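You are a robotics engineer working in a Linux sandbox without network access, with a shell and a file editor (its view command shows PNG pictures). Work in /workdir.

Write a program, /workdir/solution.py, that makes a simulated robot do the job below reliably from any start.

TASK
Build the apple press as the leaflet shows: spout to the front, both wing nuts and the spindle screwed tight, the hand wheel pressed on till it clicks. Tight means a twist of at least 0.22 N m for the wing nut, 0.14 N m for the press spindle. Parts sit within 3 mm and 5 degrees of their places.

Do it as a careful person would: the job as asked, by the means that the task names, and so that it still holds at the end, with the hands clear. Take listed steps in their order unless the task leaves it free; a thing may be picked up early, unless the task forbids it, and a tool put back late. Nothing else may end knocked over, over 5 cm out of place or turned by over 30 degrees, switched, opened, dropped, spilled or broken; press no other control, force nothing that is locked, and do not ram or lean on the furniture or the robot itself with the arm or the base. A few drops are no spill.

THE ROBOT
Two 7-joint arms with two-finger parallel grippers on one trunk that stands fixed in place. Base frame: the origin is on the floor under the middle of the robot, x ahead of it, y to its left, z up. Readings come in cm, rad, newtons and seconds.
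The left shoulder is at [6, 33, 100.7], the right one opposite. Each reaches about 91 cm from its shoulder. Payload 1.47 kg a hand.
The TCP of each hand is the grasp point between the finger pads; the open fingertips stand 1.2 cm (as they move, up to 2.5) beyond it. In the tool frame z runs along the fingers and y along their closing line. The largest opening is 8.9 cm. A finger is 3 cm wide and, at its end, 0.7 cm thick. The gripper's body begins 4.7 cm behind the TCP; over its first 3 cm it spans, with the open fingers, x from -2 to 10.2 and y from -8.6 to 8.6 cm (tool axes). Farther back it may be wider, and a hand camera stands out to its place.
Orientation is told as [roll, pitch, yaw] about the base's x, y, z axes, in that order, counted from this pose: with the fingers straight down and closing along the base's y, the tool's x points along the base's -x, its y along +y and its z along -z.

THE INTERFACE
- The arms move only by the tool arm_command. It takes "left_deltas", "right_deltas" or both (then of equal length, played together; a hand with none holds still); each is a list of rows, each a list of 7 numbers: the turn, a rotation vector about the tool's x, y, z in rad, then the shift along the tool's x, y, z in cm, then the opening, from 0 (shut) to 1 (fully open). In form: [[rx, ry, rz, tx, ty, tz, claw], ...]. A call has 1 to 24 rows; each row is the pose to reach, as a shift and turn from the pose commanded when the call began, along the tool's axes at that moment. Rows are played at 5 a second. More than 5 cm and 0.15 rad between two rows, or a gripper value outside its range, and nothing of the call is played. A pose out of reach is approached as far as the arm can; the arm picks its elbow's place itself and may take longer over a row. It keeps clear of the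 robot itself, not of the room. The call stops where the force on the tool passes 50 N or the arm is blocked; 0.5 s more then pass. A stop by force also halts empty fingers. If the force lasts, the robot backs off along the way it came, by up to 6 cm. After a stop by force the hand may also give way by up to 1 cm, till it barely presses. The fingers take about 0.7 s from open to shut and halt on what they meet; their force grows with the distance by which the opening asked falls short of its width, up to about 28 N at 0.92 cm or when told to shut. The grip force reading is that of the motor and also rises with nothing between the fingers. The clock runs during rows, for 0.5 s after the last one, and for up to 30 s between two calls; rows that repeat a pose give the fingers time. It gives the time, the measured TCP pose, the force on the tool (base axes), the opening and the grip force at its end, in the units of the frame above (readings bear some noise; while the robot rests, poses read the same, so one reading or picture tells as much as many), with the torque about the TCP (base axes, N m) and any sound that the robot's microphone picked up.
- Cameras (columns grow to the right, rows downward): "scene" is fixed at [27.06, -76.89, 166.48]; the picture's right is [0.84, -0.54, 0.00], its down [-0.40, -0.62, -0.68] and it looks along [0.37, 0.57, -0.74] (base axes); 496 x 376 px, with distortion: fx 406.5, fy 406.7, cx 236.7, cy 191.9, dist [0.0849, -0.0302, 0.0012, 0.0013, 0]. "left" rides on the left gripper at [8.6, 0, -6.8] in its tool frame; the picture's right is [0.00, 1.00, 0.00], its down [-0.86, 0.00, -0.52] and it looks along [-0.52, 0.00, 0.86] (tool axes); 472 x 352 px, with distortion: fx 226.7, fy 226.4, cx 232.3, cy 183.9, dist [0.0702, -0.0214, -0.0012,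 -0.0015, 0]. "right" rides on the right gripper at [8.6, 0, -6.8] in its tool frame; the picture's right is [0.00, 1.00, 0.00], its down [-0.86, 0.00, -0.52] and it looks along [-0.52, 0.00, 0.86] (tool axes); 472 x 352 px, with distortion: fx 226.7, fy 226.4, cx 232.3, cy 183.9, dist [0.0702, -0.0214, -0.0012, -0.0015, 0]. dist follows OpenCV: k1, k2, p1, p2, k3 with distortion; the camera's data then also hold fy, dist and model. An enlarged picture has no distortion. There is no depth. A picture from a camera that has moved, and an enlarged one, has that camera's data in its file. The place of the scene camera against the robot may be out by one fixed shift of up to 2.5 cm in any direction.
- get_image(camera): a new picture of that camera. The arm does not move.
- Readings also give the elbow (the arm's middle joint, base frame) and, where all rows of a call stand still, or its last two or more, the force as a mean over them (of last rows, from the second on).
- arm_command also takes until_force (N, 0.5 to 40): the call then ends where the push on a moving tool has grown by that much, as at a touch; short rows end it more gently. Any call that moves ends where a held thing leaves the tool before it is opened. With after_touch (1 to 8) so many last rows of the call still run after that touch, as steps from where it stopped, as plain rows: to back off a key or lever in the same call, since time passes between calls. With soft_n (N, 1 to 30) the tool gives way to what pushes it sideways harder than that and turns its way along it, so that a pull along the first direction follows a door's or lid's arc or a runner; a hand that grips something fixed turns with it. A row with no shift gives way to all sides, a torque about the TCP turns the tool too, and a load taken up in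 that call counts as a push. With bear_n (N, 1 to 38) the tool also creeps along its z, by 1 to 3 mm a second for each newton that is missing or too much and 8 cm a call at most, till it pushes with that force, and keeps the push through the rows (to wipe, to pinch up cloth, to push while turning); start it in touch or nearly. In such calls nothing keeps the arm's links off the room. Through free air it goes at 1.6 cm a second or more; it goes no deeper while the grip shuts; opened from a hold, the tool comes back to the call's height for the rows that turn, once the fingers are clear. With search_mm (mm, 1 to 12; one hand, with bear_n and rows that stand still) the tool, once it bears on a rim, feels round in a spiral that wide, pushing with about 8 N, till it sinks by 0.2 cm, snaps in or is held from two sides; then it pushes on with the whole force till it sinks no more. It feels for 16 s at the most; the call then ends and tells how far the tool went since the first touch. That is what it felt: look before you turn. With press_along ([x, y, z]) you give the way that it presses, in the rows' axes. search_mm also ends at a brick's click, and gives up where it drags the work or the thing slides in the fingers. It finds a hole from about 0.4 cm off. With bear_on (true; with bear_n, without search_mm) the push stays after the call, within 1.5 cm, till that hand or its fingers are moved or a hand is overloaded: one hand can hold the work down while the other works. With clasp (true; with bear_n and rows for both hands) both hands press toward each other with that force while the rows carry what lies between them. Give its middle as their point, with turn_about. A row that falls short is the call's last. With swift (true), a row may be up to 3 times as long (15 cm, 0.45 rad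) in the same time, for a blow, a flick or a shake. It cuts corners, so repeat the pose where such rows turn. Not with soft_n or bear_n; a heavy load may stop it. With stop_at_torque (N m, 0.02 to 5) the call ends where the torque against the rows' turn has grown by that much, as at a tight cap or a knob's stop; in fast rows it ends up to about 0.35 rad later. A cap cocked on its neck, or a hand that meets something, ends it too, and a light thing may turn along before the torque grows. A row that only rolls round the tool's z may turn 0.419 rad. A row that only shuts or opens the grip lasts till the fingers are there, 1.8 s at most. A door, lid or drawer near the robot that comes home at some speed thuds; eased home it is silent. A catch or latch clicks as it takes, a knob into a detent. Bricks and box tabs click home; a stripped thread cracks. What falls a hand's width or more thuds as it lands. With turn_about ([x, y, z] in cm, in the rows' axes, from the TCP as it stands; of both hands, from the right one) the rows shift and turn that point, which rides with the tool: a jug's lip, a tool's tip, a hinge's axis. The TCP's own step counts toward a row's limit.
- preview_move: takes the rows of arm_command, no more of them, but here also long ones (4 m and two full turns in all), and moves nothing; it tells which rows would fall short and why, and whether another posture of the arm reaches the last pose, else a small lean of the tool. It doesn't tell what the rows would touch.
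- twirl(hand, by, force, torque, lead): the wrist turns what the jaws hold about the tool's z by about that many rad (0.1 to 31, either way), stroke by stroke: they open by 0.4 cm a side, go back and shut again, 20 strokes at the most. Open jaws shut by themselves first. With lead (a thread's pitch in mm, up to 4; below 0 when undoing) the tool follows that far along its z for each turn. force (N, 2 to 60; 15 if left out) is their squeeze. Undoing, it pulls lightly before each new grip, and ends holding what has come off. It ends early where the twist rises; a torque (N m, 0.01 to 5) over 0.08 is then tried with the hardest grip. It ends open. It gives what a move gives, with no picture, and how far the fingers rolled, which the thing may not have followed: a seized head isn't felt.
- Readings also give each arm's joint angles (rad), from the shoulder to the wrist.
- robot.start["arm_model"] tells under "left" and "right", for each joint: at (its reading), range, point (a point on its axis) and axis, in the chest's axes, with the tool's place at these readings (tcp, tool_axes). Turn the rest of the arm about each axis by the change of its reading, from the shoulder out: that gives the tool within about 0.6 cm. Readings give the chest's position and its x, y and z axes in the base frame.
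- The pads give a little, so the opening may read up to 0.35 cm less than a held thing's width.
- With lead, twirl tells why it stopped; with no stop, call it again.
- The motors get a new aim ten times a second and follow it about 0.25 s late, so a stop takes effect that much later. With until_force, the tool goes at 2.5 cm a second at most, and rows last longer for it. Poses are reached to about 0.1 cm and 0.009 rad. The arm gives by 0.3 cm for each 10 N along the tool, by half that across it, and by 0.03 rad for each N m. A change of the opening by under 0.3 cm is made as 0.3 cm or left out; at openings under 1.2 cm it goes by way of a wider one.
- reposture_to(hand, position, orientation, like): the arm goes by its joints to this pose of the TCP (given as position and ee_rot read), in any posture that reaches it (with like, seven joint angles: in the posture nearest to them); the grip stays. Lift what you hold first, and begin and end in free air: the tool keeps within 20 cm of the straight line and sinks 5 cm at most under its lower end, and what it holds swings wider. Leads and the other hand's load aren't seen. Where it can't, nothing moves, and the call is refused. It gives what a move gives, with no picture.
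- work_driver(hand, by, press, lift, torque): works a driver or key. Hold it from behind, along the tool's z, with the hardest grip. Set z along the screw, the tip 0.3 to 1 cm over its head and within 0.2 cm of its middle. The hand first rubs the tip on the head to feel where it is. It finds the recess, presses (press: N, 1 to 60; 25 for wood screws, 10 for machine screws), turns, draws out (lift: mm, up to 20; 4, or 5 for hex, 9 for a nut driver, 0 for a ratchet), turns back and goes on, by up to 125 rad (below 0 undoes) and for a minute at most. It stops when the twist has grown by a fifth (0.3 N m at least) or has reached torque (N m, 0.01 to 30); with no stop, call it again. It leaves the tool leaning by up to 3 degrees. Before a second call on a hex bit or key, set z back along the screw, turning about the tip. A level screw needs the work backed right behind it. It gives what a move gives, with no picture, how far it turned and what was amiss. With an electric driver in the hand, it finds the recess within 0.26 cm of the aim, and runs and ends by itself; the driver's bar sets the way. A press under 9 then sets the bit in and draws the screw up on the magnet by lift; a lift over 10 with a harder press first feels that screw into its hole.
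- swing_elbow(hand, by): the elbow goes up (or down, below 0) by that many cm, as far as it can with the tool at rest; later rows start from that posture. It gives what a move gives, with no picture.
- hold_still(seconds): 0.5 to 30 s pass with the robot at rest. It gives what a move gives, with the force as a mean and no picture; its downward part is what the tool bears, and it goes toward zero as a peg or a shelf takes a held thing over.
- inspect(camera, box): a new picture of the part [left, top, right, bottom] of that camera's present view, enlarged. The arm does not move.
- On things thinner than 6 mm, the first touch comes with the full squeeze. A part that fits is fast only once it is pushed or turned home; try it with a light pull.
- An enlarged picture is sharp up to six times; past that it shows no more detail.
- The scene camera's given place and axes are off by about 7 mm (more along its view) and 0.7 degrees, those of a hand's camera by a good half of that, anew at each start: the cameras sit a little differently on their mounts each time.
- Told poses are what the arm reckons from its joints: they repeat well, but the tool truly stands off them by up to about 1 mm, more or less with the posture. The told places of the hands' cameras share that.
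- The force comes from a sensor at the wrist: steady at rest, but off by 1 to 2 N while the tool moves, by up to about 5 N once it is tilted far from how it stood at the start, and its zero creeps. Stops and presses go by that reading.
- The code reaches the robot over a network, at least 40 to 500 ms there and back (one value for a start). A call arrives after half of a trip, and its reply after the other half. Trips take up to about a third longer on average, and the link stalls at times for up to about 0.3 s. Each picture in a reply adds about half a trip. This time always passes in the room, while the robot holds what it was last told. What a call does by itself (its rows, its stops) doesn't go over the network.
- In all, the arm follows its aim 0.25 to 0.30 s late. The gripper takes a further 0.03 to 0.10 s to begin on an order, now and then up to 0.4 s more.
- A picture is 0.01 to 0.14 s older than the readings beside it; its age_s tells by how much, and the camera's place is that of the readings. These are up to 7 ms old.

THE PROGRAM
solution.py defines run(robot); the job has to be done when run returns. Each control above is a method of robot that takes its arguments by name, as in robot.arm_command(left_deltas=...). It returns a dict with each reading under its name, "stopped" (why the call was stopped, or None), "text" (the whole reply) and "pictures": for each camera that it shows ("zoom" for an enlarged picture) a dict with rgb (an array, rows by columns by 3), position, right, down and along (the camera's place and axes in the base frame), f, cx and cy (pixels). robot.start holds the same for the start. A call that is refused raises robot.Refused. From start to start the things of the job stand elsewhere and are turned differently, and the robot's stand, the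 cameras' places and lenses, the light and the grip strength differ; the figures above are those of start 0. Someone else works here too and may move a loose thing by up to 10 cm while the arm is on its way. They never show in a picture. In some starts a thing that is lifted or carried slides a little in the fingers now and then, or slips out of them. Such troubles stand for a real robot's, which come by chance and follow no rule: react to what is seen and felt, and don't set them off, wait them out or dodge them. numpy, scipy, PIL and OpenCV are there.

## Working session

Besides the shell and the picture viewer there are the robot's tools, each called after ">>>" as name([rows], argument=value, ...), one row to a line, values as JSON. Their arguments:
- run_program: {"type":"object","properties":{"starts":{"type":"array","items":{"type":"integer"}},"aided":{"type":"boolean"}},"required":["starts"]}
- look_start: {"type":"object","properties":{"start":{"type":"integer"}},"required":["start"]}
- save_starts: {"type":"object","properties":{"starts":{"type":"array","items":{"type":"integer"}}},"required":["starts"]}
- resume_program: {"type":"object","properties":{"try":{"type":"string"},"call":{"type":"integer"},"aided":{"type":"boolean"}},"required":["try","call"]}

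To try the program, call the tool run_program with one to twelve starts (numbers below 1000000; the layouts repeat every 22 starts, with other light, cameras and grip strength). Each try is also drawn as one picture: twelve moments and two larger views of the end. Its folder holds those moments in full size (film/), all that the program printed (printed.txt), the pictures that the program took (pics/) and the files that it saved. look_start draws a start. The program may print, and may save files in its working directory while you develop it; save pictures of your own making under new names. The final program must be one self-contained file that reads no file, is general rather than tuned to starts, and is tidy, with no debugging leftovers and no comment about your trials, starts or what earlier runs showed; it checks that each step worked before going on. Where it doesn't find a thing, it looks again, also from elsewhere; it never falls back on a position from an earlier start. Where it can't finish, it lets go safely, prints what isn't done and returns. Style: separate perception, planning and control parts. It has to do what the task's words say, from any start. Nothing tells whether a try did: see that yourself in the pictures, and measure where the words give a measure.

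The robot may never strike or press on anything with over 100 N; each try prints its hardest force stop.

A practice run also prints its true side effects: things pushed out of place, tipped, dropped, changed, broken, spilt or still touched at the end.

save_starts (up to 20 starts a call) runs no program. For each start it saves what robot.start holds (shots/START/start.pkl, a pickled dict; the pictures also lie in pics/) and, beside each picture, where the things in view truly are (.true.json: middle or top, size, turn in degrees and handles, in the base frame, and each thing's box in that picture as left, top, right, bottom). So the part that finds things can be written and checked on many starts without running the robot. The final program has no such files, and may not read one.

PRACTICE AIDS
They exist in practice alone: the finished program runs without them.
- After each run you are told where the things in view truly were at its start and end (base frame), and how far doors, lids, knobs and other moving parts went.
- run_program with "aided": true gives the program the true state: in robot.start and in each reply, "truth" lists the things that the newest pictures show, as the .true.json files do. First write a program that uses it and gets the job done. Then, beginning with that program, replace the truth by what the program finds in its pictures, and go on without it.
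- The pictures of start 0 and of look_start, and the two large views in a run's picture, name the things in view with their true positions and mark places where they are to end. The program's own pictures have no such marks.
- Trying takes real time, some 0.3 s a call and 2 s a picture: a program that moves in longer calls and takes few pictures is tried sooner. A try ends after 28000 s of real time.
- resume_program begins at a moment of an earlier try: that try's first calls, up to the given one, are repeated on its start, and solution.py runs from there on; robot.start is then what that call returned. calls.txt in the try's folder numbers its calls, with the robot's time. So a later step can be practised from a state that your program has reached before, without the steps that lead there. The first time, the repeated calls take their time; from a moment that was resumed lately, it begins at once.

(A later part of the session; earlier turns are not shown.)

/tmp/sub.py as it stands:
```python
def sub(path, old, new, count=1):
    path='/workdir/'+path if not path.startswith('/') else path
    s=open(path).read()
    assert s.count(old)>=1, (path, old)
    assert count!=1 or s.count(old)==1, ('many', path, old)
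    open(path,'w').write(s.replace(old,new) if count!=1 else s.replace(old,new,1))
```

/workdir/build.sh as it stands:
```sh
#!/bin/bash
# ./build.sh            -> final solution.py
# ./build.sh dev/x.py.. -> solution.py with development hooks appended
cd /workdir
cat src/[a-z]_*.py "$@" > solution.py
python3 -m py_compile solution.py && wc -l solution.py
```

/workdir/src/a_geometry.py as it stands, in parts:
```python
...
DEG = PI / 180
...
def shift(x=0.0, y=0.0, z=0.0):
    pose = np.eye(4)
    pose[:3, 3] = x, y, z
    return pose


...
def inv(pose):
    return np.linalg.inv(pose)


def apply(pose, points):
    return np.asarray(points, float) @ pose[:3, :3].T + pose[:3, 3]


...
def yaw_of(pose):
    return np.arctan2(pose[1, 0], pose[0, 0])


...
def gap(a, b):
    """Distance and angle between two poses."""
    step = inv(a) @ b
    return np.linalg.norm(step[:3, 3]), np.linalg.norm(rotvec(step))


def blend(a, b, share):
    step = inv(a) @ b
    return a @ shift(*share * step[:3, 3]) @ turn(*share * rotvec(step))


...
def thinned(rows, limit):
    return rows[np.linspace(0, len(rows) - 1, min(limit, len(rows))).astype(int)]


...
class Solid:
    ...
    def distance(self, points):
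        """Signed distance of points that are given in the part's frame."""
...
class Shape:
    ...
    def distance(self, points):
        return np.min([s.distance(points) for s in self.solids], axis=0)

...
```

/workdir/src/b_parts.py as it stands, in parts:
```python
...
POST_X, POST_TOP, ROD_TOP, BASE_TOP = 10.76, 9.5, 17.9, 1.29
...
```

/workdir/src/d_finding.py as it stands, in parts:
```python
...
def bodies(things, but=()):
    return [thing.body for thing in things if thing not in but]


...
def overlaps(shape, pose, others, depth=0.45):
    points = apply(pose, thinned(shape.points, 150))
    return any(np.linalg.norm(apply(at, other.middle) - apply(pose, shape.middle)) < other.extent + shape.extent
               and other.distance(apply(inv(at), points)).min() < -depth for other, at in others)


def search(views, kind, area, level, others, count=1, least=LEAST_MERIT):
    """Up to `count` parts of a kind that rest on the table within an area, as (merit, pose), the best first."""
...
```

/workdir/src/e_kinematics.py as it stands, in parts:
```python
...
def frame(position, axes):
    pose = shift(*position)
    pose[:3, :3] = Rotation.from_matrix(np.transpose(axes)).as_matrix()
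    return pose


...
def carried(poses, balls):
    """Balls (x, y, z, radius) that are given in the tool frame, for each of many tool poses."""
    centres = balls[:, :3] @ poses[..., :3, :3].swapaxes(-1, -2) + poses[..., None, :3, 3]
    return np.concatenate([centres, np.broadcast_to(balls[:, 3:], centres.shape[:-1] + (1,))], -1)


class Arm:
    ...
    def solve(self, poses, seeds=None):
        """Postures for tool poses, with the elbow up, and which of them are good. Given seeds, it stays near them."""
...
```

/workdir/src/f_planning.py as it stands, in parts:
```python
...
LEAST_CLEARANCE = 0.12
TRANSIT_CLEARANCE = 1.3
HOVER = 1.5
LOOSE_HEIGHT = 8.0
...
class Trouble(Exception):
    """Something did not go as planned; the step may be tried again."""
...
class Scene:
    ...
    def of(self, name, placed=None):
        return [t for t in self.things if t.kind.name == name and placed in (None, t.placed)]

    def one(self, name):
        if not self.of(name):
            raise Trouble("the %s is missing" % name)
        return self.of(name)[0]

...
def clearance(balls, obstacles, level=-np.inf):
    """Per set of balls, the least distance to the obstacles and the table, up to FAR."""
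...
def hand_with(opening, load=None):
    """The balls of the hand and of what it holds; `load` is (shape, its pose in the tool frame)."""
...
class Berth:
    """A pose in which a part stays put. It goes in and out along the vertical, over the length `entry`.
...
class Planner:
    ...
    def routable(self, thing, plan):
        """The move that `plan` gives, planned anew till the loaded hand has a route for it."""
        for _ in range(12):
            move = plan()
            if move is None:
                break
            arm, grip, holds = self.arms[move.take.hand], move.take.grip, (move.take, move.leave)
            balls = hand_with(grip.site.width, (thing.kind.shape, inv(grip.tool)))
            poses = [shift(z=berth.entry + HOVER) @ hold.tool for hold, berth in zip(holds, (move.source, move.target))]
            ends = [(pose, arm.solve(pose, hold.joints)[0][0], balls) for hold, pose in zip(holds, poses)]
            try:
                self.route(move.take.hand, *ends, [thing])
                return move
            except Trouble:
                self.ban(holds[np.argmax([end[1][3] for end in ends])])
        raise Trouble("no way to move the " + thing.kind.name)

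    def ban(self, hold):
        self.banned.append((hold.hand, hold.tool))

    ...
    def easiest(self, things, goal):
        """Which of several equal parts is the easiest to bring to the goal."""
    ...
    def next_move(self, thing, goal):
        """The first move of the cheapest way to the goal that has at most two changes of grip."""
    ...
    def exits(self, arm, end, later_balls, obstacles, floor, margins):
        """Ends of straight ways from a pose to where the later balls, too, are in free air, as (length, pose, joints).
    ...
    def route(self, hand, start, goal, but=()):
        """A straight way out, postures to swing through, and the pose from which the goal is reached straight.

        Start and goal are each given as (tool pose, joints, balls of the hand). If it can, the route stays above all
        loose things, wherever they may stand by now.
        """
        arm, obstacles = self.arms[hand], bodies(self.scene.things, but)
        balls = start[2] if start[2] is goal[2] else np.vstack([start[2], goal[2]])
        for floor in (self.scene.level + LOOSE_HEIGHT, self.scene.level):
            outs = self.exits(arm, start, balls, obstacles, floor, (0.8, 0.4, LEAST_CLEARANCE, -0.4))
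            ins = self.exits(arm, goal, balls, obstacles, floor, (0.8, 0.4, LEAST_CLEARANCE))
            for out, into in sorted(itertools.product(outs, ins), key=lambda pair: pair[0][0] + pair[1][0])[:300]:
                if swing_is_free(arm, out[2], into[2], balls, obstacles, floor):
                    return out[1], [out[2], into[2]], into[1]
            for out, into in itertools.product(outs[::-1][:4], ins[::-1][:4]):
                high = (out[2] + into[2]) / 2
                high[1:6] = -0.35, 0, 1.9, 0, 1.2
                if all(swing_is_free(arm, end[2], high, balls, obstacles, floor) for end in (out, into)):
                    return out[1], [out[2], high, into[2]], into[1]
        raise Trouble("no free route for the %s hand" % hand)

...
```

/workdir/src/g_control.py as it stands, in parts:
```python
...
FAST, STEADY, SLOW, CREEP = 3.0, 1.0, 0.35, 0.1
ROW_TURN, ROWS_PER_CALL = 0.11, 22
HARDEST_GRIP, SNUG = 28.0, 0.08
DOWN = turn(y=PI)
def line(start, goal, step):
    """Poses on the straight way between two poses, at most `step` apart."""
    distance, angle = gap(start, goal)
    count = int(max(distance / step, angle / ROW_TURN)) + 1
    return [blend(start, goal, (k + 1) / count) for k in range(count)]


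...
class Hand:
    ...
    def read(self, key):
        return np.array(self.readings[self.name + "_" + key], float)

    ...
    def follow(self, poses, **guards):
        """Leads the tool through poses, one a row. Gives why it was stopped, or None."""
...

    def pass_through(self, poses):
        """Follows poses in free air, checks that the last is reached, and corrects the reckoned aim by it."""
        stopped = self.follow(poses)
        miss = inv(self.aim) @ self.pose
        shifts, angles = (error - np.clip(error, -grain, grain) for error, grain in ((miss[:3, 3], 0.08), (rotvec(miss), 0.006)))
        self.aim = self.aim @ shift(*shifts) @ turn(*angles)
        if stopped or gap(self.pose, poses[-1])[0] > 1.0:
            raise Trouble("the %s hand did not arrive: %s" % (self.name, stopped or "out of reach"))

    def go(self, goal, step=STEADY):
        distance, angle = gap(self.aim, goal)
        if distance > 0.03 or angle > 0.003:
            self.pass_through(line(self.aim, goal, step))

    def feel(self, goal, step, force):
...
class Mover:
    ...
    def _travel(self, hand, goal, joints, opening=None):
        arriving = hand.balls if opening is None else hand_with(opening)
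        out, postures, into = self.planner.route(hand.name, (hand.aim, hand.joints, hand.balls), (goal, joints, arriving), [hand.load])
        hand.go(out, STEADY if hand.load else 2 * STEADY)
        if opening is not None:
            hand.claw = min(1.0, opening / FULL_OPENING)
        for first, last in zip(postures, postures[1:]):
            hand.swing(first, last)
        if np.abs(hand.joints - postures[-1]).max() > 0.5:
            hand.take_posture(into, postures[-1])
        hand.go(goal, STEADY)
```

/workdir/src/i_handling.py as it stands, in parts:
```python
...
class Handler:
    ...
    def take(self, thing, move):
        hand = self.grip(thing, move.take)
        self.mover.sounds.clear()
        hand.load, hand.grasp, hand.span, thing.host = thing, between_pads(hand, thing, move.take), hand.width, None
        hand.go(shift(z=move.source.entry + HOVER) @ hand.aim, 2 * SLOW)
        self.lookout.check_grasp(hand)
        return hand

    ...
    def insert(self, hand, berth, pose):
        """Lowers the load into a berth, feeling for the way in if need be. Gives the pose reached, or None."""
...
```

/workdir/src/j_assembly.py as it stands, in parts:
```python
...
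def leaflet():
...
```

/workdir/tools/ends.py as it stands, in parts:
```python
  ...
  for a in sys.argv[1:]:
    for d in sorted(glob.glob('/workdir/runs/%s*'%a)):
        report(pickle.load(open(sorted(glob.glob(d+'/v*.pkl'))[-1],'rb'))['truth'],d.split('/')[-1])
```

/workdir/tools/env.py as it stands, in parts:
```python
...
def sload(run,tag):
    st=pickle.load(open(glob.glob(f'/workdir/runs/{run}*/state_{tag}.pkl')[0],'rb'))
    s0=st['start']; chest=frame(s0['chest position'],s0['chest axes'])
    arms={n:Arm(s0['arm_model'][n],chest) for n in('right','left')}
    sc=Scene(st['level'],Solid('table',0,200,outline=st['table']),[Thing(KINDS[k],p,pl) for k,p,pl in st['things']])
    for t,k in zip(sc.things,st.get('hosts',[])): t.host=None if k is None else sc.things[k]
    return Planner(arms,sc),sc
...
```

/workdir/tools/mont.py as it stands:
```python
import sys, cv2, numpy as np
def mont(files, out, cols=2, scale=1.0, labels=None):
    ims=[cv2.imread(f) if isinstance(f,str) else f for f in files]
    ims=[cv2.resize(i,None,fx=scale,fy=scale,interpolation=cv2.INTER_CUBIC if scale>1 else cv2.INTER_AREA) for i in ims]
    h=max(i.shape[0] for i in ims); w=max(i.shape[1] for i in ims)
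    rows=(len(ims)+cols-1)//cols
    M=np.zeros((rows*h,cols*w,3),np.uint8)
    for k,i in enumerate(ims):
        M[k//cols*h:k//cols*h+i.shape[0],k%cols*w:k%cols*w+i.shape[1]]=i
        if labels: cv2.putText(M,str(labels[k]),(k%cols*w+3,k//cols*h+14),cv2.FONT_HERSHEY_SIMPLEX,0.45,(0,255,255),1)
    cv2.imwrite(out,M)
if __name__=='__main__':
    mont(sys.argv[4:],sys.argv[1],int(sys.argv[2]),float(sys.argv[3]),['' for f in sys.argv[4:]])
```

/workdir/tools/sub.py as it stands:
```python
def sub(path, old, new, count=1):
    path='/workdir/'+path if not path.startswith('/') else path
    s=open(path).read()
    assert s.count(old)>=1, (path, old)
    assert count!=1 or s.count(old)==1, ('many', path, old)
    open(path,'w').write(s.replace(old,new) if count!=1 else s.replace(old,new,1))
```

```bash
cd /workdir && sed -n '/^def merit/,/^def table_outline/p' src/d_finding.py; grep -n "^def \|^class " src/d_finding.py src/c_fitting.py; sed -n 1,20p src/h_lookout.py
```

```text
def merit(views, kind, found, others=()):
    """From 0 to 1, how well a fitted part agrees with the pictures in outline and colour."""
    colour = max((Evidence(view, kind, others).colour(found.pose) for view in views), default=0.0)
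    return np.sqrt(found.support * max(colour, 0.0))


def distinct(scored, shape, distance, most=12):
    """The best of (score, pose, ...) entries, without those that lie where a better one does."""
    kept = []
    for entry in sorted(scored, key=lambda e: -e[0]):
        middle = apply(entry[1], shape.middle)
        if all(np.linalg.norm(middle - apply(k[1], shape.middle)) > distance for k in kept):
            kept.append(entry)
        if len(kept) == most:
            break
    return kept


def settle(views, kind, pose, reach, others):
    """Fits a part where it rests, trying all its turns about its own axis."""
    found = fit(views, kind.shape, pose, ON_LEVEL, reach, others)
    if kind.spins:
        scores = [sum((sweep(view, kind.shape, found.pose @ spin, np.zeros((1, 3)), 0.4, others, 2000) - 0.1).sum()
                      for view in views[:2]) for spin in kind.spins]
        found = fit(views, kind.shape, found.pose @ kind.spins[np.argmax(scores)], ON_LEVEL, min(reach, 0.25), others)
    return found


def showing(views, point):
    """The views that show a point, the sharpest first."""
    return sorted((v for v in views if v.covers(point, 12)), key=lambda v: v.pixel_size(point))


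def overlaps(shape, pose, others, depth=0.45):
    points = apply(pose, thinned(shape.points, 150))
    return any(np.linalg.norm(apply(at, other.middle) - apply(pose, shape.middle)) < other.extent + shape.extent
               and other.distance(apply(inv(at), points)).min() < -depth for other, at in others)


def search(views, kind, area, level, others, count=1, least=LEAST_MERIT):
    """Up to `count` parts of a kind that rest on the table within an area, as (merit, pose), the best first."""
    shape, step = kind.shape, float(np.clip(kind.shape.extent / 15, 0.16, 0.9))
    (x0, y0), (x1, y1) = area.outline.min(0) - 2, area.outline.max(0) + 2
    cells = np.stack(np.meshgrid(np.arange(x0, x1, step), np.arange(y0, y1, step), level), -1).reshape(-1, 3)
    cells = cells[area.distance(cells) < 2]
    sources, found, kept = [Evidence(view, kind, others) for view in views], [], []
    for stance, period in kind.stances:
        scored = [(*guess, source) for source in sources for guess in source.guesses(stance, period, cells, step)]
        scored = [g for g in distinct(scored, shape, 0.3 * shape.extent) if not overlaps(shape, g[1], others, 1.0)]
        for score, pose, source in scored[:3 * count + 1]:
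            if score > max(0.25, 0.6 * scored[0][0]):
                seen = showing(views, apply(pose, shape.middle))[:3]
                fitted = settle(seen, kind, source.sharpen(pose, period, step), step / 2.5, others)
                found.append((merit(seen, kind, fitted, others), fitted.pose))
        kept = []
        for value, pose in distinct(found, shape, 0.5 * shape.extent):
            if value > least and not overlaps(shape, pose, others + [(shape, p) for _, p in kept]):
                kept.append((value, pose))
        if kind.colour != "steel" and sum(value > 0.7 for value, _ in kept) >= count:
            break
    return kept[:count]


def sockets(kind, things):
    """Where racks and holders keep parts of this kind, as (host, pose)."""
    if kind.name == "stave":
        return [(thing, pose) for thing in things if thing.kind.name == "rack" for pose in rack_slots(thing.pose)]
    if kind.name == "spindle":
        return [(thing, thing.pose @ shift(z=HOLDER_FLOOR)) for thing in things if thing.kind.name == "holder"]
    return []


def search_sockets(views, kind, things):
    """The parts of a kind that stand in their rack or holder, the surest first."""
    others, fellows, found = bodies(things), bodies(t for t in things if t.kind is kind), []
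    free = [(host, pose) for host, pose in sockets(kind, things) if not overlaps(kind.shape, pose, fellows, 0.2)]
    for host, pose in free:
        seen = showing(views, apply(pose, kind.shape.middle))[:3]
        around = others + [(kind.shape, p) for _, p in free if p is not pose]
        fitted = settle(seen, kind, pose, 0.3, around)
        if gap(fitted.pose, pose)[0] < 0.8:
            found.append((merit(seen, kind, fitted, around), Thing(kind, fitted.pose, host=host)))
    return [thing for value, thing in sorted(found, key=lambda entry: -entry[0]) if value > LEAST_MERIT]


def find_parts(views, kind, area, level, things, count, least=LEAST_MERIT):
    """Up to `count` parts of a kind that are not among the known things, in their sockets or on the table."""
    found = search_sockets(views, kind, things)[:count]
    if len(found) < count:
        lying = search(views, kind, area, level, bodies(things + found), count - len(found), least)
        found += [Thing(kind, pose) for _, pose in lying]
    return found


def patch(point, radius):
    """The part of the table round a point."""
    return Solid("table", 0, 200, outline=polygon(radius, 8) + point[:2])


def track(views, shape, pose, spreads, reach, others):
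    """Fits a part that may be off by `reach`: first by trying shifts and turns, then by its edges.

    A part that stands on a thread may have turned by any angle.
    """
    step, twists = max(0.08, reach / 8), lattice(0.25, float(spreads[5, 5] > 0.1))
    offsets, most = lattice(step, reach, reach, 0), reach / max(shape.extent, 4)
    if spreads is ON_AXIS:
        offsets, twists, most = lattice(step, step, step, reach / 2), lattice(0.05, 1), PI / 2
    poses = [about(apply(pose, shape.middle), turn(z=twist * most)) @ pose for twist in twists[:, 0]]
    scores = np.array([sum(sweep(view, shape, p, offsets, step, others).mean(1) for view in views) for p in poses])
    scores -= 0.05 * len(views) * np.hypot(twists, np.linalg.norm(offsets, axis=1) / reach)
    k, j = np.unravel_index(np.argmax(scores), scores.shape)
    return max((fit(views, shape, start, spreads, 0.2, others) for start in (pose, shift(*offsets[j]) @ poses[k])),
               key=lambda found: found.support)


def fit_held(view, shape, pose, tool, others):
    """Fits a part that lies between the pads, where it can only slide along them and swing about their closing line.

    Of a part that is seen edge-on, so few edges tell of that, that only a slide straight down is reckoned with.
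    """
    def telling(at):
        return support([view], shape, at, others, tool[:3, 1])

    centre = apply(inv(pose), tool[:3, 3] + tool[:3, 2])
    firm = fit([view], shape, pose, freedom((0.1, 0.03, 0.015), (0.006, 0.01, 0.03), tool), 0.2, others, centre)
    share, count = telling(firm.pose)
    if count < 35:
        sunk = max(shifted(firm.pose, -np.arange(0.15, 1.9, 0.05)[:, None] * UP), key=telling)
        return Fit(sunk, *support([view], shape, sunk, others)) if telling(sunk)[0] > max(0.5, share + 0.3) else firm
    offsets = lattice(0.12, 1.0, 0, 1.5) @ tool[:3, :3].T
    swung = [about(apply(pose, centre), turn(*angle * tool[:3, 1])) @ pose for angle in np.arange(-8, 9) * 2.5 * DEG]
    scores = np.array([sweep(view, shape, p, offsets, 0.12, others, 100).mean(1) for p in swung])
    k, j = np.unravel_index(np.argmax(scores), scores.shape)
    free = freedom((0.5, 0.04, 0.5), (0.01, 0.1, 0.05), tool)
    slid = max((fit([view], shape, start, free, 0.2, others, centre) for start in (firm.pose, shift(*offsets[j]) @ swung[k])),
               key=lambda found: found.support)
    return slid if slid.support > firm.support + 0.08 else firm
src/d_finding.py:11:class Thing:
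src/d_finding.py:27:def bodies(things, but=()):
src/d_finding.py:31:def nearest_twin(kind, pose, other):
src/d_finding.py:36:def white_balance(pictures):
src/d_finding.py:47:def table_outline(views, level):
src/d_finding.py:59:class Evidence:
src/d_finding.py:126:def merit(views, kind, found, others=()):
src/d_finding.py:132:def distinct(scored, shape, distance, most=12):
src/d_finding.py:144:def settle(views, kind, pose, reach, others):
src/d_finding.py:154:def showing(views, point):
src/d_finding.py:159:def overlaps(shape, pose, others, depth=0.45):
src/d_finding.py:165:def search(views, kind, area, level, others, count=1, least=LEAST_MERIT):
src/d_finding.py:189:def sockets(kind, things):
src/d_finding.py:198:def search_sockets(views, kind, things):
src/d_finding.py:211:def find_parts(views, kind, area, level, things, count, least=LEAST_MERIT):
src/d_finding.py:220:def patch(point, radius):
src/d_finding.py:225:def track(views, shape, pose, spreads, reach, others):
src/d_finding.py:242:def fit_held(view, shape, pose, tool, others):
src/c_fitting.py:10:def ramp(value, zero, one):
src/c_fitting.py:14:class View:
src/c_fitting.py:169:def sample(image, pixels):
src/c_fitting.py:178:class Fit:
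src/c_fitting.py:184:def freedom(shifts, turns, axes=EYE):
src/c_fitting.py:198:def reaches(first, last=0.06):
src/c_fitting.py:202:def weigh(miss, strength, reach, pixel):
src/c_fitting.py:207:def fit(views, shape, pose, spreads=ON_LEVEL, reach=0.4, others=(), centre=None):
src/c_fitting.py:226:def support(views, shape, pose, others=(), fixed=(0, 0, 0)):
src/c_fitting.py:240:def sweep(view, shape, pose, offsets, step, others=(), limit=150):
src/c_fitting.py:252:def lattice(step, *halves):
src/c_fitting.py:257:def finger_views(shots):
src/c_fitting.py:262:def rough_mount(fingers):
src/c_fitting.py:268:def adjust_mount(mount, fingers, sights=(), pose=EYE):


# ======================================================================================
# Control: looking about
# ======================================================================================

FINGER_SHOTS = ((0.2, (130, 190, 340, 346)), (0.55, (100, 150, 370, 352)), (1.0, (45, 72, 425, 352)))
FINGER_STATIONS = {"right": -58, "left": 32}
STATIONS = (("left", 47), ("left", 21), ("right", -6), ("right", -33), ("right", -60))
OVERVIEW, TILES = (70, 0, 400, 246), ((138, 95, 326, 235), (138, 0, 326, 140))


def corners_of(thing):
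    return apply(thing.pose, np.vstack([solid.corners for solid in thing.kind.shape.solids]))


def ball(point, radius):
    return point + radius * np.vstack([np.eye(3), -np.eye(3)])
```

```bash
cd /workdir && python3 - <<'E'
import sys; sys.path.insert(0,'tools')
from sub import sub
sub('src/d_finding.py','''def overlaps(shape, pose, others, depth=0.45):
    points = apply(pose, thinned(shape.points, 150))
    return any(np.linalg.norm(apply(at, other.middle) - apply(pose, shape.middle)) < other.extent + shape.extent
               and other.distance(apply(inv(at), points)).min() < -depth for other, at in others)
''','''def overlaps(shape, pose, others, depth=0.45):
    """Whether a part would cut into one of the others, or lie just where one of its kind does."""
    points, middle = apply(pose, thinned(shape.points, 150)), apply(pose, shape.middle)
    for other, at in others:
        apart = np.linalg.norm(apply(at, other.middle) - middle)
        if apart < other.extent + shape.extent and (other is shape and apart < 1.0
                                                    or other.distance(apply(inv(at), points)).min() < -depth):
            return True
    return False
''')
E
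python3 - <<'E'
import glob,re
for d in sorted(glob.glob('/workdir/runs/0[234]*')):
    try: L=open(d+'/log.txt').read().split('\n'); F={int(l[1:l.index(']')]):l for l in open(d+'/full.txt')}
    except Exception: continue
    last=None
    for i,l in enumerate(L):
        if '] routable' in l: last=l
        if 'TROUBLE' in l and ('slipped' in l or 'shifted' in l):
            n=int(l[1:l.index(']')]); k=max(j for j in F if j<=n)
            pos=re.search(r'-> (\[[^\]]*\])',F[k]).group(1)
            nxt=next((x for x in L[i:i+25] if '] study' in x or 'routable' in x),'')
            src=re.search(r'(\[ ?[-\d. ]+\]) y',last[6:]).group(1) if last else ''
            print(d[-11:],n,l.split("'")[1][4:],'from',src,'hand',pos,'|',' '.join(nxt.split()[1:])[:70])
E
```

```text
/033_start7 507 beam slipped from [64.04 35.98 74.  ] hand [63.12, 36.08, 84.03] | study beam True [64.1 37.17 74. ] y3.0 t0.0
034_start11 481 spacer slipped from [ 63.8  -38.54  74.02] hand [63.61, -38.46, 85.38] | study spacer True [ 59.85 -42.31 75.11] y137.6 t90.0
034_start11 723 wheel slipped from [ 60.59 -49.97  74.02] hand [60.5, -49.95, 83.44] | study wheel True [ 60.42 -50.23 74.02] y59.4 t0.0
/036_start9 704 spindle slipped from [ 62.56 -36.18  74.58] hand [69.83, -31.17, 83.77] | study spindle True [ 63.16 -36.21 74.58] y128.6 t81.5
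040_start27 516 beam slipped from [64.03 50.04 74.01] hand [64.11, 50.0, 82.22] | study beam True [64.15 50.09 74.01] y-0.5 t0.0
040_start27 714 wheel slipped from [ 57.89 -51.17  74.01] hand [61.7, -44.84, 91.32] | study wheel True [ 60.09 -47.93 74.01] y65.1 t0.0
040_start32 166 pan slipped from [78.09 14.44 73.99] hand [71.31, 18.09, 82.96] | study pan True [78.25 14.49 73.99] y-86.0 t0.0
040_start32 210 disc slipped from [ 78.18 -37.8   73.99] hand [78.43, -37.9, 86.62] | study disc True [ 78.15 -37.92 73.99] y-4.4 t0.0
040_start32 427 hoop slipped from [ 80.44 -58.88  73.99] hand [72.76, -58.34, 78.25] | study hoop True [ 80.24 -58.88 73.99] y86.0 t0.0
040_start32 532 beam slipped from [66.02 44.04 73.99] hand [74.05, 10.45, 93.96] | study beam True [74.59 14.28 73.99] y139.4 t0.0
041_start45 310 stave slipped from [53.69 10.02 74.62] hand [53.69, 10.01, 92.13] | study stave True [59.52 19.63 74.62] y93.9 t0.0
```

```bash
cd /workdir && cat > dev/t9.py <<'E'
def run(robot):
    r = robot.get_image(camera='left'); robot.get_image(camera='scene')
    print([ (t['name'], t['centre'], t['yaw'], t.get('tilt')) for t in r['truth'] if t['name'].split()[-1] in ('pan', 'base')])
    print(robot.start['left_position'], robot.start['left_ee_rot'], robot.start['left_grip_width'], robot.start['left_ft_force'], robot.start['left_ft_torque'])
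E
./build.sh dev/t9.py; grep "^\[1\(6[6-9]\|7[0-4]\)\]" runs/041_start33/full.txt | cut -c1-260
```

```text
2633 solution.py
[166] t402.8 l arm_ n3 [0. 0. 0. 0. 0. 0. 0.] -> [76.96, 8.53, 77.41] [0.007, 0.126, 3.073] w0.3 F[-0.7, 0.0, 0.3] T[-0.16, -0.01, 0.0] g25.7
[167] t404.4 l arm_ n5 [ 0.     0.    -0.     0.196 -0.    -1.487  0.   ] -> [76.95, 8.48, 78.86] [0.005, 0.131, 3.073] w0.3 F[-0.5, -0.3, -2.0] T[-0.16, -0.04, -0.01] g25.4
[169] t410.8 l arm_ n24 [  0.      0.     -0.     -4.064  -1.833 -20.606   0.   ] -> [70.37, 10.76, 98.77] [0.0, 0.127, 3.072] w0.3 F[-0.6, -0.3, -2.4] T[-0.15, -0.06, -0.01] g25.4
[170] t412.2 l arm_ n4 [ 0.     0.    -0.    -0.369 -0.167 -1.873  0.   ] -> [69.8, 11.04, 100.61] [0.0, 0.127, 3.072] w0.3 F[-0.6, -0.3, -2.3] T[-0.15, -0.06, -0.02] g24.9
[171] t417.7 l arm_ n24 [-0.147 -0.103  1.898 -3.89   8.417  2.751  0.   ] -> [65.7, 2.81, 97.3] [0.025, 0.007, 1.173] w0.3 F[0.2, 0.3, -2.4] T[0.01, 0.2, -0.02] g25.5
[172] t422.0 l arm_ n18 [-0.077  0.083  1.278  5.696  1.624  2.233  0.   ] -> [61.96, -1.79, 95.2] [0.01, 0.131, -0.105] w0.3 F[0.3, 0.7, -2.4] T[0.1, 0.0, 0.0] g25.7
[173] t425.1 l arm_ n16 [-0.     0.    -0.    -4.458  0.171 13.27   0.   ] -> [64.17, -1.79, 87.03] [0.011, 0.087, -0.084] w0.3 F[-5.1, 3.0, 2.0] T[0.09, -0.18, 0.12] g26.0
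```

>>> resume_program(try="041_start33", call=172, aided=true)

```text
start 33: the program ran to its end; ended at 422 s after 2 calls; force stops 0; side effects: press pan is still touched; picture: runs/042_start33/film.png
truly, at the start (base frame, cm): apple press base middle [72.6, -11.1, 82.9], turned -90.0 degrees; juice pan middle [79.3, 16.6, 75.2], turned 101.0 degrees; basket disc middle [81.1, -36.5, 75.6], turned -101.0 degrees; basket stave middle [54.8, 24.0, 78.3], turned -94.0 degrees; basket stave middle [54.5, 19.4, 78.3], turned -94.0 degrees; basket stave middle [54.2, 14.8, 78.3], turned -94.0 degrees; basket stave middle [53.9, 10.2, 78.3], turned -94.0 degrees; basket stave middle [61.2, 23.6, 78.3], turned -94.0 degrees; basket stave middle [60.9, 19.0, 78.3], turned -94.0 degrees; basket stave middle [60.6, 14.4, 78.3], turned -94.0 degrees; basket stave middle [60.3, 9.8, 78.3], turned -94.0 degrees; basket hoop middle [75.4, -56.3, 74.8], turned -166.0 degrees; pressing plate middle [72.3, 37.8, 77.1], turned -117.0 degrees; cross beam middle [57.9, -8.8, 75.6], turned -91.0 degrees; brass spacer middle [63.7, -38.5, 76.0], turned 10.0 degrees; brass spacer middle [52.2, -34.8, 76.0], turned 26.0 degrees
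truly, at the end (base frame, cm): apple press base middle [63.6, -9.5, 82.9], turned -81.0 degrees; juice pan middle [59.3, -9.7, 93.0], turned -81.0 degrees; basket disc middle [81.1, -36.5, 75.6], turned -101.0 degrees; basket stave middle [54.8, 24.0, 78.3], turned -94.0 degrees; basket stave middle [54.5, 19.4, 78.3], turned -94.0 degrees; basket stave middle [54.2, 14.8, 78.3], turned -94.0 degrees; basket stave middle [53.9, 10.2, 78.3], turned -94.0 degrees; basket stave middle [61.2, 23.6, 78.3], turned -94.0 degrees; basket stave middle [60.9, 19.0, 78.3], turned -94.0 degrees; basket stave middle [60.6, 14.4, 78.3], turned -94.0 degrees; basket stave middle [60.3, 9.8, 78.3], turned -94.0 degrees; basket hoop middle [75.4, -56.3, 74.8], turned -166.0 degrees; pressing plate middle [72.3, 37.8, 77.1], turned -117.0 degrees; cross beam middle [66.0, 48.0, 75.6], turned 0.0 degrees; brass spacer middle [63.7, -38.5, 76.0], turned 10.0 degrees; brass spacer middle [52.2, -34.8, 76.0], turned 26.0 degrees
[('apple press base', [63.6, -9.5, 82.9], -81.0, 0), ('juice pan', [59.3, -9.7, 93.0], -81.0, 0)]
[61.97, -1.77, 95.23] [0.01, 0.131, -0.105] 0.3 [0.3, 0.7, -2.4] [0.1, 0.0, 0.0]
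```

```bash
cd /workdir && sed -n '/^def fingertip/,/^class Arm/p' src/e_kinematics.py src/b_parts.py | head -90; grep -n "hand_balls\|def fingertip\|def finger" src/*.py | head
```

```text
def fingertip(opening):
    """How far the fingertips stand beyond the TCP; the linkage carries them forward as it shuts."""
    return np.sqrt(5.5 ** 2 - (opening / 2 - 0.893) ** 2) - 2.97


@functools.lru_cache(None)
def finger_outline(opening):
    """The two fingers as the hand's camera sees them, in the tool frame."""
    tip, solids = fingertip(opening) - 0.04, []
    for side in turns(2):
        at = side @ shift(0, opening / 2, tip) @ turn(x=-PI / 2)
        solids += [Solid("black", 0, 0.23, outline=rectangle(1.51, 1.876, 0.284, 3) + (0, 1.95), bevel=(0.05, 0), at=at),
                   Solid("black", 0.23, 0.705, outline=rectangle(1.584, 1.95, 0.334, 3) + (0, 1.95), at=at),
                   Solid("black", 0.705, 1.36, outline=rectangle(0.857, 2, 0.686, 4) + (0, 2.8), at=at)]
    shape = Shape(solids, 0.12)
    shape.edges = shape.edges[shape.edges[:, 2] > tip - 2.9]
    shape.edges[:, 12] = 0
    return shape


@functools.lru_cache(None)
def finger_screen(opening):
    """Blocks that cover all that the fingers hide in the hand's picture, in the tool frame."""
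    tip, y, solids = fingertip(opening), opening / 2, []
    for side in turns(2):
        solids += [block("black", (-1.65, 1.65), (y - 0.03, y + 0.8), (tip - 4.0, tip + 0.05), side),
                   block("black", (-0.95, 0.95), (y, y + 1.45), (tip - 4.0, tip - 0.7), side),
                   block("black", (-1.6, 1.6), (y - 0.1, y + 2.0), (tip - 6.0, tip - 3.8), side),
                   block("black", (-1.6, 1.6), (0.5 * y - 0.3, y + 5.0), (tip - 9.0, tip - 4.8), side)]
    return Shape(solids, 3.0, drawn=[])


@functools.lru_cache(None)
def hand_balls(opening):
    """Balls (x, y, z, radius) that cover the hand, in the tool frame; those on the pads have no radius."""
    tip, y = fingertip(opening), opening / 2
    pad = [(x, tip - d) for x in np.linspace(-1.55, 1.55, 6) for d in np.arange(0, 4, 0.62)]
    pad = [(0.92 * x, z - 0.1) if abs(x) > 1.5 and z == tip else (x, z) for x, z in pad]
    half = [(x, y + out, z, 0) for x, z in pad for out in (0, 0.7)]
    half += [(x, y + 1.36, tip - d, 0) for x in (-0.7, 0, 0.7) for d in np.arange(1.0, 4.2, 0.6)]
    knuckle, elbow = np.array([y + 1.1, tip - 4.7]), np.array([0.8 * y + 4.3, tip - 6.7 - 0.25 * y])
    links = np.vstack([np.linspace(knuckle, elbow, 7), np.linspace(elbow, (4.5, -8.5), 4)])
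    half += [(x, *p, 0.75) for p in links for x in (-0.4, 0.4)]
    half += [(x, *p, 0.7) for p in np.linspace(knuckle, (1.8, -5.2), 5) for x in (-0.8, 0.8)]
    half += [(x * (1.2 + 0.16 * d), side * (4.1 - 0.06 * d), -5.7 - d, 1.0) for d in np.arange(0, 10, 1.5)
             for x, side in ((-1, 0.15), (-1, 0.5), (-1, 0.9), (0, 1), (1, 0.9), (1, 0.5), (1, 0.15), (0, 0.3))]
    half += [(x, side, -5.1, 0.5) for x in (-1.6, 0, 1.6) for side in (0.4, 1.3, 2.2, 3.1)]
    half = np.array(half)
    rest = [(9.2, 0, -8.1, 2.0), (-4.4, 0, -11.9, 2.6), (0, 0, -17, 4.4), (0, 0, -21, 4.4), (0, 0, -24.5, 4.6)]
    rest += [(*p, 1.0) for p in np.linspace((8, 0, -9), (3, 0, -12.2), 5)]
    return np.vstack([half, half * (1, -1, 1, 1), rest])
src/b_parts.py:197:def fingertip(opening):
src/b_parts.py:203:def finger_outline(opening):
src/b_parts.py:218:def finger_screen(opening):
src/b_parts.py:230:def hand_balls(opening):
src/c_fitting.py:257:def finger_views(shots):
src/f_planning.py:77:    balls = hand_balls(round(min(opening, FULL_OPENING), 1))
```

```bash
cd /workdir && ls runs/042_start33/pics; python3 - <<'E'
import cv2,glob,numpy as np
f=sorted(glob.glob('/workdir/runs/042_start33/pics/*.png')); print(f)
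a=cv2.imread([x for x in f if 'left' in x][-1]); b=cv2.imread([x for x in f if 'scene' in x][-1])
a=cv2.resize(a,None,fx=1.4,fy=1.4); b=cv2.resize(b[60:300,150:470],None,fx=2.05,fy=2.05,interpolation=cv2.INTER_CUBIC)
h=min(a.shape[0],b.shape[0]); cv2.imwrite('/workdir/tmp/x.png',np.hstack([a[:h],b[:h]]))
E
```

```text
208_left.json
208_left.png
209_scene.json
209_scene.png
['/workdir/runs/042_start33/pics/208_left.png', '/workdir/runs/042_start33/pics/209_scene.png']
```

View /workdir/tmp/x.png

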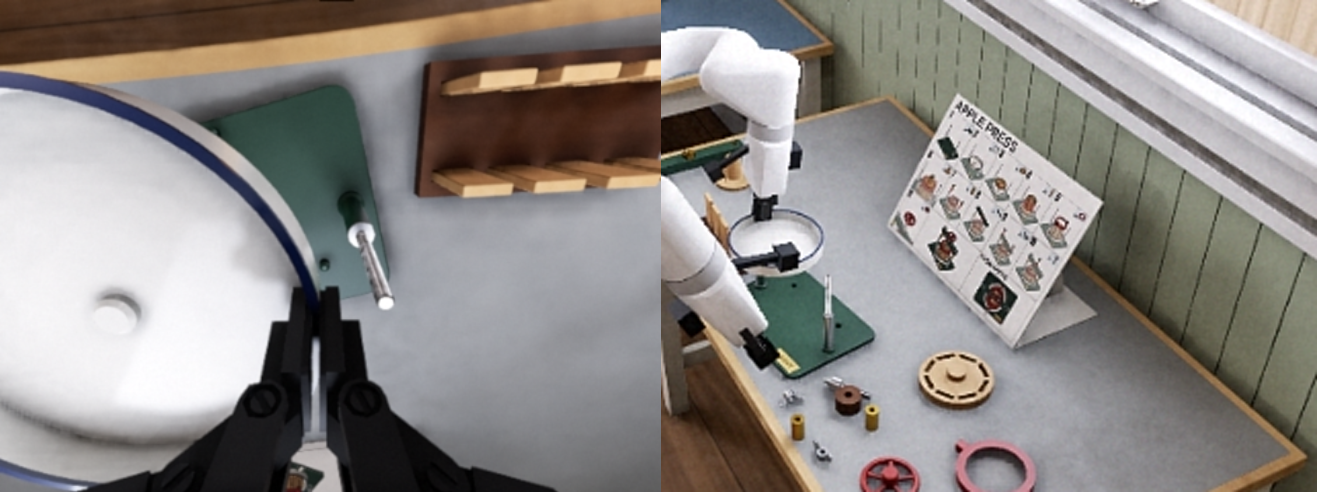

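```bash
cd /workdir && cat > /tmp/a.py <<'E'
exec(open('/workdir/tools/env.py').read())
pl,sc=sload('041_start33','base_within_reach')
base=sc.one('base'); print(base.pose[:3,3],yaw_of(base.pose)/DEG,ROD_TOP)
def pose(p,r): return frame(np.array(p),Rotation.from_euler('xyz',r).as_matrix().T)@DOWN
a=pose([61.96,-1.79,95.2],[0.01,0.131,-0.105]); b=pose([64.71,-1.8,81.5],[0.01,0.131,-0.105]); c=pose([64.17,-1.79,87.03],[0.011,0.087,-0.084])
rod=apply(base.pose,[(-POST_X,0,ROD_TOP),(POST_X,0,ROD_TOP)]); print(rod)
balls=hand_with(0.3)
for s in np.linspace(0.3,1,15):
    T=blend(a,b,s); print('%.2f'%s,T[:3,3].round(2),'%.2f'%clearance(carried(T,balls),bodies([base])),apply(inv(T),rod[0]).round(2))
print('after',apply(inv(c),rod[0]).round(2),clearance(carried(c,balls),bodies([base])))
E
python3 /tmp/a.py
```

```text
[63.637 -9.488 74.027] -81.15748449130066 17.9
[[ 61.983   1.144  91.927]
 [ 65.291 -20.12   91.927]]
0.30 [62.78 -1.79 91.09] 0.96 [ 1.21  2.84 -0.66]
0.35 [62.92 -1.79 90.4 ] 0.89 [ 1.43  2.84 -1.32]
0.40 [63.06 -1.79 89.72] 0.57 [ 1.66  2.83 -1.98]
0.45 [63.2  -1.79 89.04] 0.47 [ 1.88  2.82 -2.64]
0.50 [63.34 -1.8  88.35] 0.56 [ 2.11  2.81 -3.3 ]
0.55 [63.47 -1.8  87.66] 0.67 [ 2.33  2.81 -3.96]
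0.60 [63.61 -1.8  86.98] 0.27 [ 2.56  2.8  -4.63]
0.65 [63.75 -1.8  86.3 ] 0.32 [ 2.78  2.79 -5.29]
0.70 [63.89 -1.8  85.61] 0.45 [ 3.01  2.79 -5.95]
0.75 [64.02 -1.8  84.92] 0.59 [ 3.23  2.78 -6.61]
0.80 [64.16 -1.8  84.24] 0.73 [ 3.46  2.77 -7.27]
0.85 [64.3  -1.8  83.56] 0.86 [ 3.68  2.76 -7.93]
0.90 [64.44 -1.8  82.87] 0.98 [ 3.91  2.76 -8.59]
0.95 [64.57 -1.8  82.18] 1.11 [ 4.13  2.75 -9.25]
1.00 [64.71 -1.8  81.5 ] 1.18 [ 4.36  2.74 -9.92]
after [ 2.84  2.79 -4.64] 0.5080598292202794
```

```bash
cd /workdir && W=220 ./lg 041_start45 159 186; grep "^\[1\(6[4-9]\|7[0-2]\)\]" runs/041_start45/full.txt | cut -c1-200; grep -c "no free route" runs/0[34]*/log.txt | grep -v ":0"; grep -h "otherwise" runs/04[01]*/log.txt -B2 | cut -c1-200 | head -40
```

```text
[159] refit base sup 0.75 n476 [-0.065 -0.086 0.] [0. 0. 0.76] err [0.08 0.01 0.07] yaw -0.2 
[159] SNAPSHOT base_within_reach
[159] ===== juice pan cpu 58
[159] routable pan c1.0 left w0.5 t0>0 [81.43 10.14 74.02] y-93.0 t0.0 -> [65.98 -16.69 75.31] y-83.2 t0.0 base
[166] refit pan sup 0.84 n511 [-0.012 0.011 0.] [0. 0. 0.18] err [0.02 0.03 0.02] yaw 0.2 
[171] grasp pan sup 0.70 n241 tool-frame [-0.028 -0.002 -0.003] [0.02 -0.14 -0.16] w 0.32 err [-0.01 0.09 0.16] yaw -0.5 (true tilt 1)
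[176] {'until_force': 5.0} -> stopped in row 21 (left hand): TOUCH
[182] study pan True [83.01 19.59 74.02] y-32.4 t0.0
[182] look_near pan lacks 0
[182] ===== juice pan cpu 68
[182] routable pan c1.7 left w0.5 t8>8 [83.01 19.59 74.02] y-32.4 t0.0 -> [65.98 -16.69 75.31] y-83.2 t0.0 base
[185] refit pan sup 0.85 n503 [-0.054 0.008 0.] [-0. 0. 0.02] err [0. 0.05 0.02] yaw -0.4 
[164] t428.0 l arm_ n13 [-0.121 -0.017  0.631 14.99  -0.198 16.017  0.323] -> [74.86, 14.37, 86.13] [0.002, 0.0, 0.995] w2.88 F[0.0, -0.2, 0.1] T[0.02, 0.01, 0.0] g0.0
[165] t430.1 l arm_ n6 [-0.     0.     0.    -0.    -0.001  4.     0.323] -> [74.88, 14.4, 82.18] [0.001, 0.0, 0.997] w2.88 F[-0.1, -0.1, 0.4] T[0.0, 0.01, 0.0] g0.0
[167] t432.1 l arm_ n3 [-0.    -0.    -0.003  0.022  0.016  0.     0.323] -> [74.89, 14.39, 82.19] [0.001, 0.0, 0.997] w2.88 F[-0.1, 0.0, 0.4] T[0.01, 0.01, 0.0] g0.2
[168] t436.3 l arm_ n17 [ 0.     0.    -0.     0.    -0.     5.     0.323] -> [74.89, 14.42, 77.19] [0.001, 0.0, 0.997] w2.88 F[0.1, -0.1, 0.4] T[0.02, 0.03, -0.01] g0.1
[169] t438.2 l arm_ n3 [0. 0. 0. 0. 0. 0. 0.] -> [74.88, 14.39, 77.19] [0.002, 0.0, 0.993] w0.28 F[-0.4, -0.7, 0.4] T[0.03, 0.03, -0.1] g26.2
[170] t440.0 l arm_ n5 [ 0.   0.  -0.  -0.   0.  -1.5  0. ] -> [74.85, 14.39, 78.66] [0.007, 0.0, 0.997] w0.32 F[0.0, -0.2, -2.1] T[0.14, 0.18, -0.01] g25.2
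runs/041_start45/log.txt:1
[685] travel right [ 64.  -10.1  99.6] calls 3 miss [-0.026 -0.073  0.024] [ 0.03 -0.2  -0.05] dq 0.22
[686] refit spindle sup 0.93 n150 [ 0.009 -0.012  0.083] [ 0.    0.   -7.75] 
[686] TROUBLE Trouble('the spindle stands otherwise than was planned for') ['work_on:2760', 'work_on:2567', 'run_down:2395', 'reach_for:2252']
--
[681] travel right [ 62.7 -55.8  79.5] calls 2 miss [-0.007 -0.011 -0.023] [0.06 0.14 0.19] dq 0.07
[682] refit spindle sup 0.72 n332 [-0.395  0.271  0.   ] [-0.    0.   -6.42] 
[682] TROUBLE Trouble('the spindle stands otherwise than was planned for') ['carry:2342', 'take:2274', 'grip:2266', 'reach_for:2252']
```

```bash
cd /workdir && python3 - <<'E'
import sys; sys.path.insert(0,'tools')
from sub import sub
sub('src/f_planning.py','''        """The move that `plan` gives, planned anew till the loaded hand has a route for it."""
        for _ in range(12):
            move = plan()
            if move is None:
                break
            arm, grip, holds = self.arms[move.take.hand], move.take.grip, (move.take, move.leave)
            balls = hand_with(grip.site.width, (thing.kind.shape, inv(grip.tool)))
            poses = [shift(z=berth.entry + HOVER) @ hold.tool for hold, berth in zip(holds, (move.source, move.target))]
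            ends = [(pose, arm.solve(pose, hold.joints)[0][0], balls) for hold, pose in zip(holds, poses)]
            try:
                self.route(move.take.hand, *ends, [thing])
                return move
            except Trouble:
                self.ban(holds[np.argmax([end[1][3] for end in ends])])
        raise Trouble("no way to move the " + thing.kind.name)
''','''        """The move that `plan` gives, planned anew till the loaded hand has a route for it, a roomy one if possible."""
        banned = len(self.banned)
        for margins in (MARGINS[:2], MARGINS):
            for _ in range(12):
                if (move := plan()) is None:
                    break
                if (hold := self.obstructed(thing, move, margins)) is None:
                    return move
                self.ban(hold)
            del self.banned[banned:]
        raise Trouble("no way to move the " + thing.kind.name)

    def obstructed(self, thing, move, margins):
        """None if the loaded hand has a route for a move, else the hold that is to blame."""
        arm, grip, holds = self.arms[move.take.hand], move.take.grip, (move.take, move.leave)
        balls = hand_with(grip.site.width, (thing.kind.shape, inv(grip.tool)))
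        poses = [shift(z=berth.entry + HOVER) @ hold.tool for hold, berth in zip(holds, (move.source, move.target))]
        ends = [(pose, arm.solve(pose, hold.joints)[0][0], balls) for hold, pose in zip(holds, poses)]
        for hold, end in zip(holds, ends):
            if not self.exits(arm, end, balls, bodies(self.scene.things, [thing]), self.scene.level, margins):
                return hold
        with contextlib.suppress(Trouble):
            self.route(move.take.hand, *ends, [thing])
            return None
        return holds[np.argmax([end[1][3] for end in ends])]
''')
sub('src/f_planning.py','''            outs = self.exits(arm, start, balls, obstacles, floor, (0.8, 0.4, LEAST_CLEARANCE, -0.4))
            ins = self.exits(arm, goal, balls, obstacles, floor, (0.8, 0.4, LEAST_CLEARANCE))
''','''            outs = self.exits(arm, start, balls, obstacles, floor, MARGINS + (-0.4,))
            ins = self.exits(arm, goal, balls, obstacles, floor, MARGINS)
''')
sub('src/f_planning.py','''TRANSIT_CLEARANCE = 1.3
''','''MARGINS = (0.8, 0.45, LEAST_CLEARANCE)
TRANSIT_CLEARANCE = 1.3
''')
sub('src/b_parts.py','''    half += [(x, side, -5.1, 0.5) for x in (-1.6, 0, 1.6) for side in (0.4, 1.3, 2.2, 3.1)]
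''','''    half += [(x, side, -5.1, 0.6) for x in (-1.6, 0, 1.6) for side in (0.3, 1.0, 1.7, 2.4, 3.1)]
''')
sub('src/g_control.py','''    def pass_through(self, poses):
        """Follows poses in free air, checks that the last is reached, and corrects the reckoned aim by it."""
        stopped = self.follow(poses)
''','''    def pass_through(self, poses, **guards):
        """Follows poses in free air, checks that the last is reached, and corrects the reckoned aim by it."""
        stopped = self.follow(poses, **guards)
''')
sub('src/g_control.py','''    def go(self, goal, step=STEADY):
        distance, angle = gap(self.aim, goal)
        if distance > 0.03 or angle > 0.003:
            self.pass_through(line(self.aim, goal, step))
''','''    def go(self, goal, step=STEADY, **guards):
        distance, angle = gap(self.aim, goal)
        if distance > 0.03 or angle > 0.003:
            self.pass_through(line(self.aim, goal, step), **guards)
''')
sub('src/g_control.py','''        hand.go(goal, STEADY)''','''        hand.go(goal, STEADY, until_force=KNOCK)''')
sub('src/g_control.py','''HARDEST_GRIP, SNUG = 28.0, 0.08''','''HARDEST_GRIP, SNUG, KNOCK = 28.0, 0.08, 12.0''')
E
cat > tools/replan.py <<'E'
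# replan.py RUNPREFIX...: plan the next move from every snapshot
import sys
exec(open('/workdir/tools/env.py').read())
steps=list(leaflet())
for a in sys.argv[1:]:
  for d in sorted(glob.glob('/workdir/runs/%s*'%a)):
    out=[]; t0=time.time()
    for prev,step in zip(steps,steps[1:]):
        tag=prev.title.replace(' ','_')
        if not os.path.exists(d+'/state_%s.pkl'%tag): continue
        pl,sc=sload(os.path.basename(d),tag)
        host=sc.one(step.host); goal=Berth(host.pose@shift(z=step.travel)@step.place,step.entry,host)
        loose=sc.of(step.part,False)
        if not loose: continue
        thing=pl.easiest(loose,goal); n=[0]; first=[]
        def plan():
            n[0]+=1; m=pl.next_move(thing,goal); first.append(m); return m
        try:
            m=pl.routable(thing,plan)
            if n[0]>1 or m.cost>4 or m.target is not goal: out.append('%s c%.1f(%.1f) n%d%s'%(step.title.replace(' ',''),m.cost,first[0].cost,n[0],'' if m.target is goal else ' via'))
        except Trouble: out.append('%s FAIL n%d'%(step.title,n[0]))
    print(os.path.basename(d),'%.0fs'%(time.time()-t0),'; '.join(out),flush=True)
E
(timeout 570 python3 tools/replan.py 041 037 > /tmp/r1.txt 2>&1 &) ; timeout 570 python3 tools/replan.py 040 034; sleep 5; cat /tmp/r1.txt
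```

```text
040_start25 59s baskethoop c11.1(11.1) n1 via; secondwingnut c3.4(3.4) n1 via
040_start26 57s spindle c9.7(9.7) n1
040_start27 64s stave7 c4.3(4.3) n1; firstwingnut c9.5(9.5) n1; secondwingnut c6.8(6.8) n1 via
040_start29 46s baskethoop c4.7(4.7) n1
040_start30 67s crossbeam c0.0(0.0) n1 via; secondwingnut c7.2(7.2) n1 via; spindle c8.9(8.9) n1
040_start32 54s secondwingnut c5.1(5.1) n1 via
034_start10 49s secondwingnut c5.2(5.2) n1 via
034_start11 91s juicepan c0.1(0.1) n1 via; secondspacer c7.1(7.1) n1; secondwingnut c4.2(4.2) n1 via; spindle c5.3(5.3) n1 via
034_start8 71s crossbeam c0.0(0.0) n1 via; secondwingnut c8.6(8.6) n1 via; spindle c8.9(8.9) n1
041_start31 60s spindle c10.7(10.7) n1
041_start33 76s juicepan c6.1(6.1) n1; secondwingnut c4.2(4.2) n1 via; spindle c5.7(5.7) n1 via
041_start45 24s stave 7 FAIL n2
041_start47 55s baskethoop c11.1(11.1) n1 via; secondwingnut c3.4(3.4) n1 via
037_start22 64s juicepan c0.1(0.1) n1 via; stave8 c5.6(4.9) n2; secondwingnut c6.2(6.2) n1 via
037_start23 49s 
037_start24 75s baskethoop c7.9(7.9) n1 via; firstwingnut c8.7(8.7) n1; secondwingnut c4.8(4.8) n1 via; spindle c8.9(8.9) n1
037_start28 62s stave6 c4.8(4.8) n1; stave7 c5.0(5.0) n1; baskethoop c7.7(7.7) n1 via; spindle c0.1(0.1) n1 via
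```

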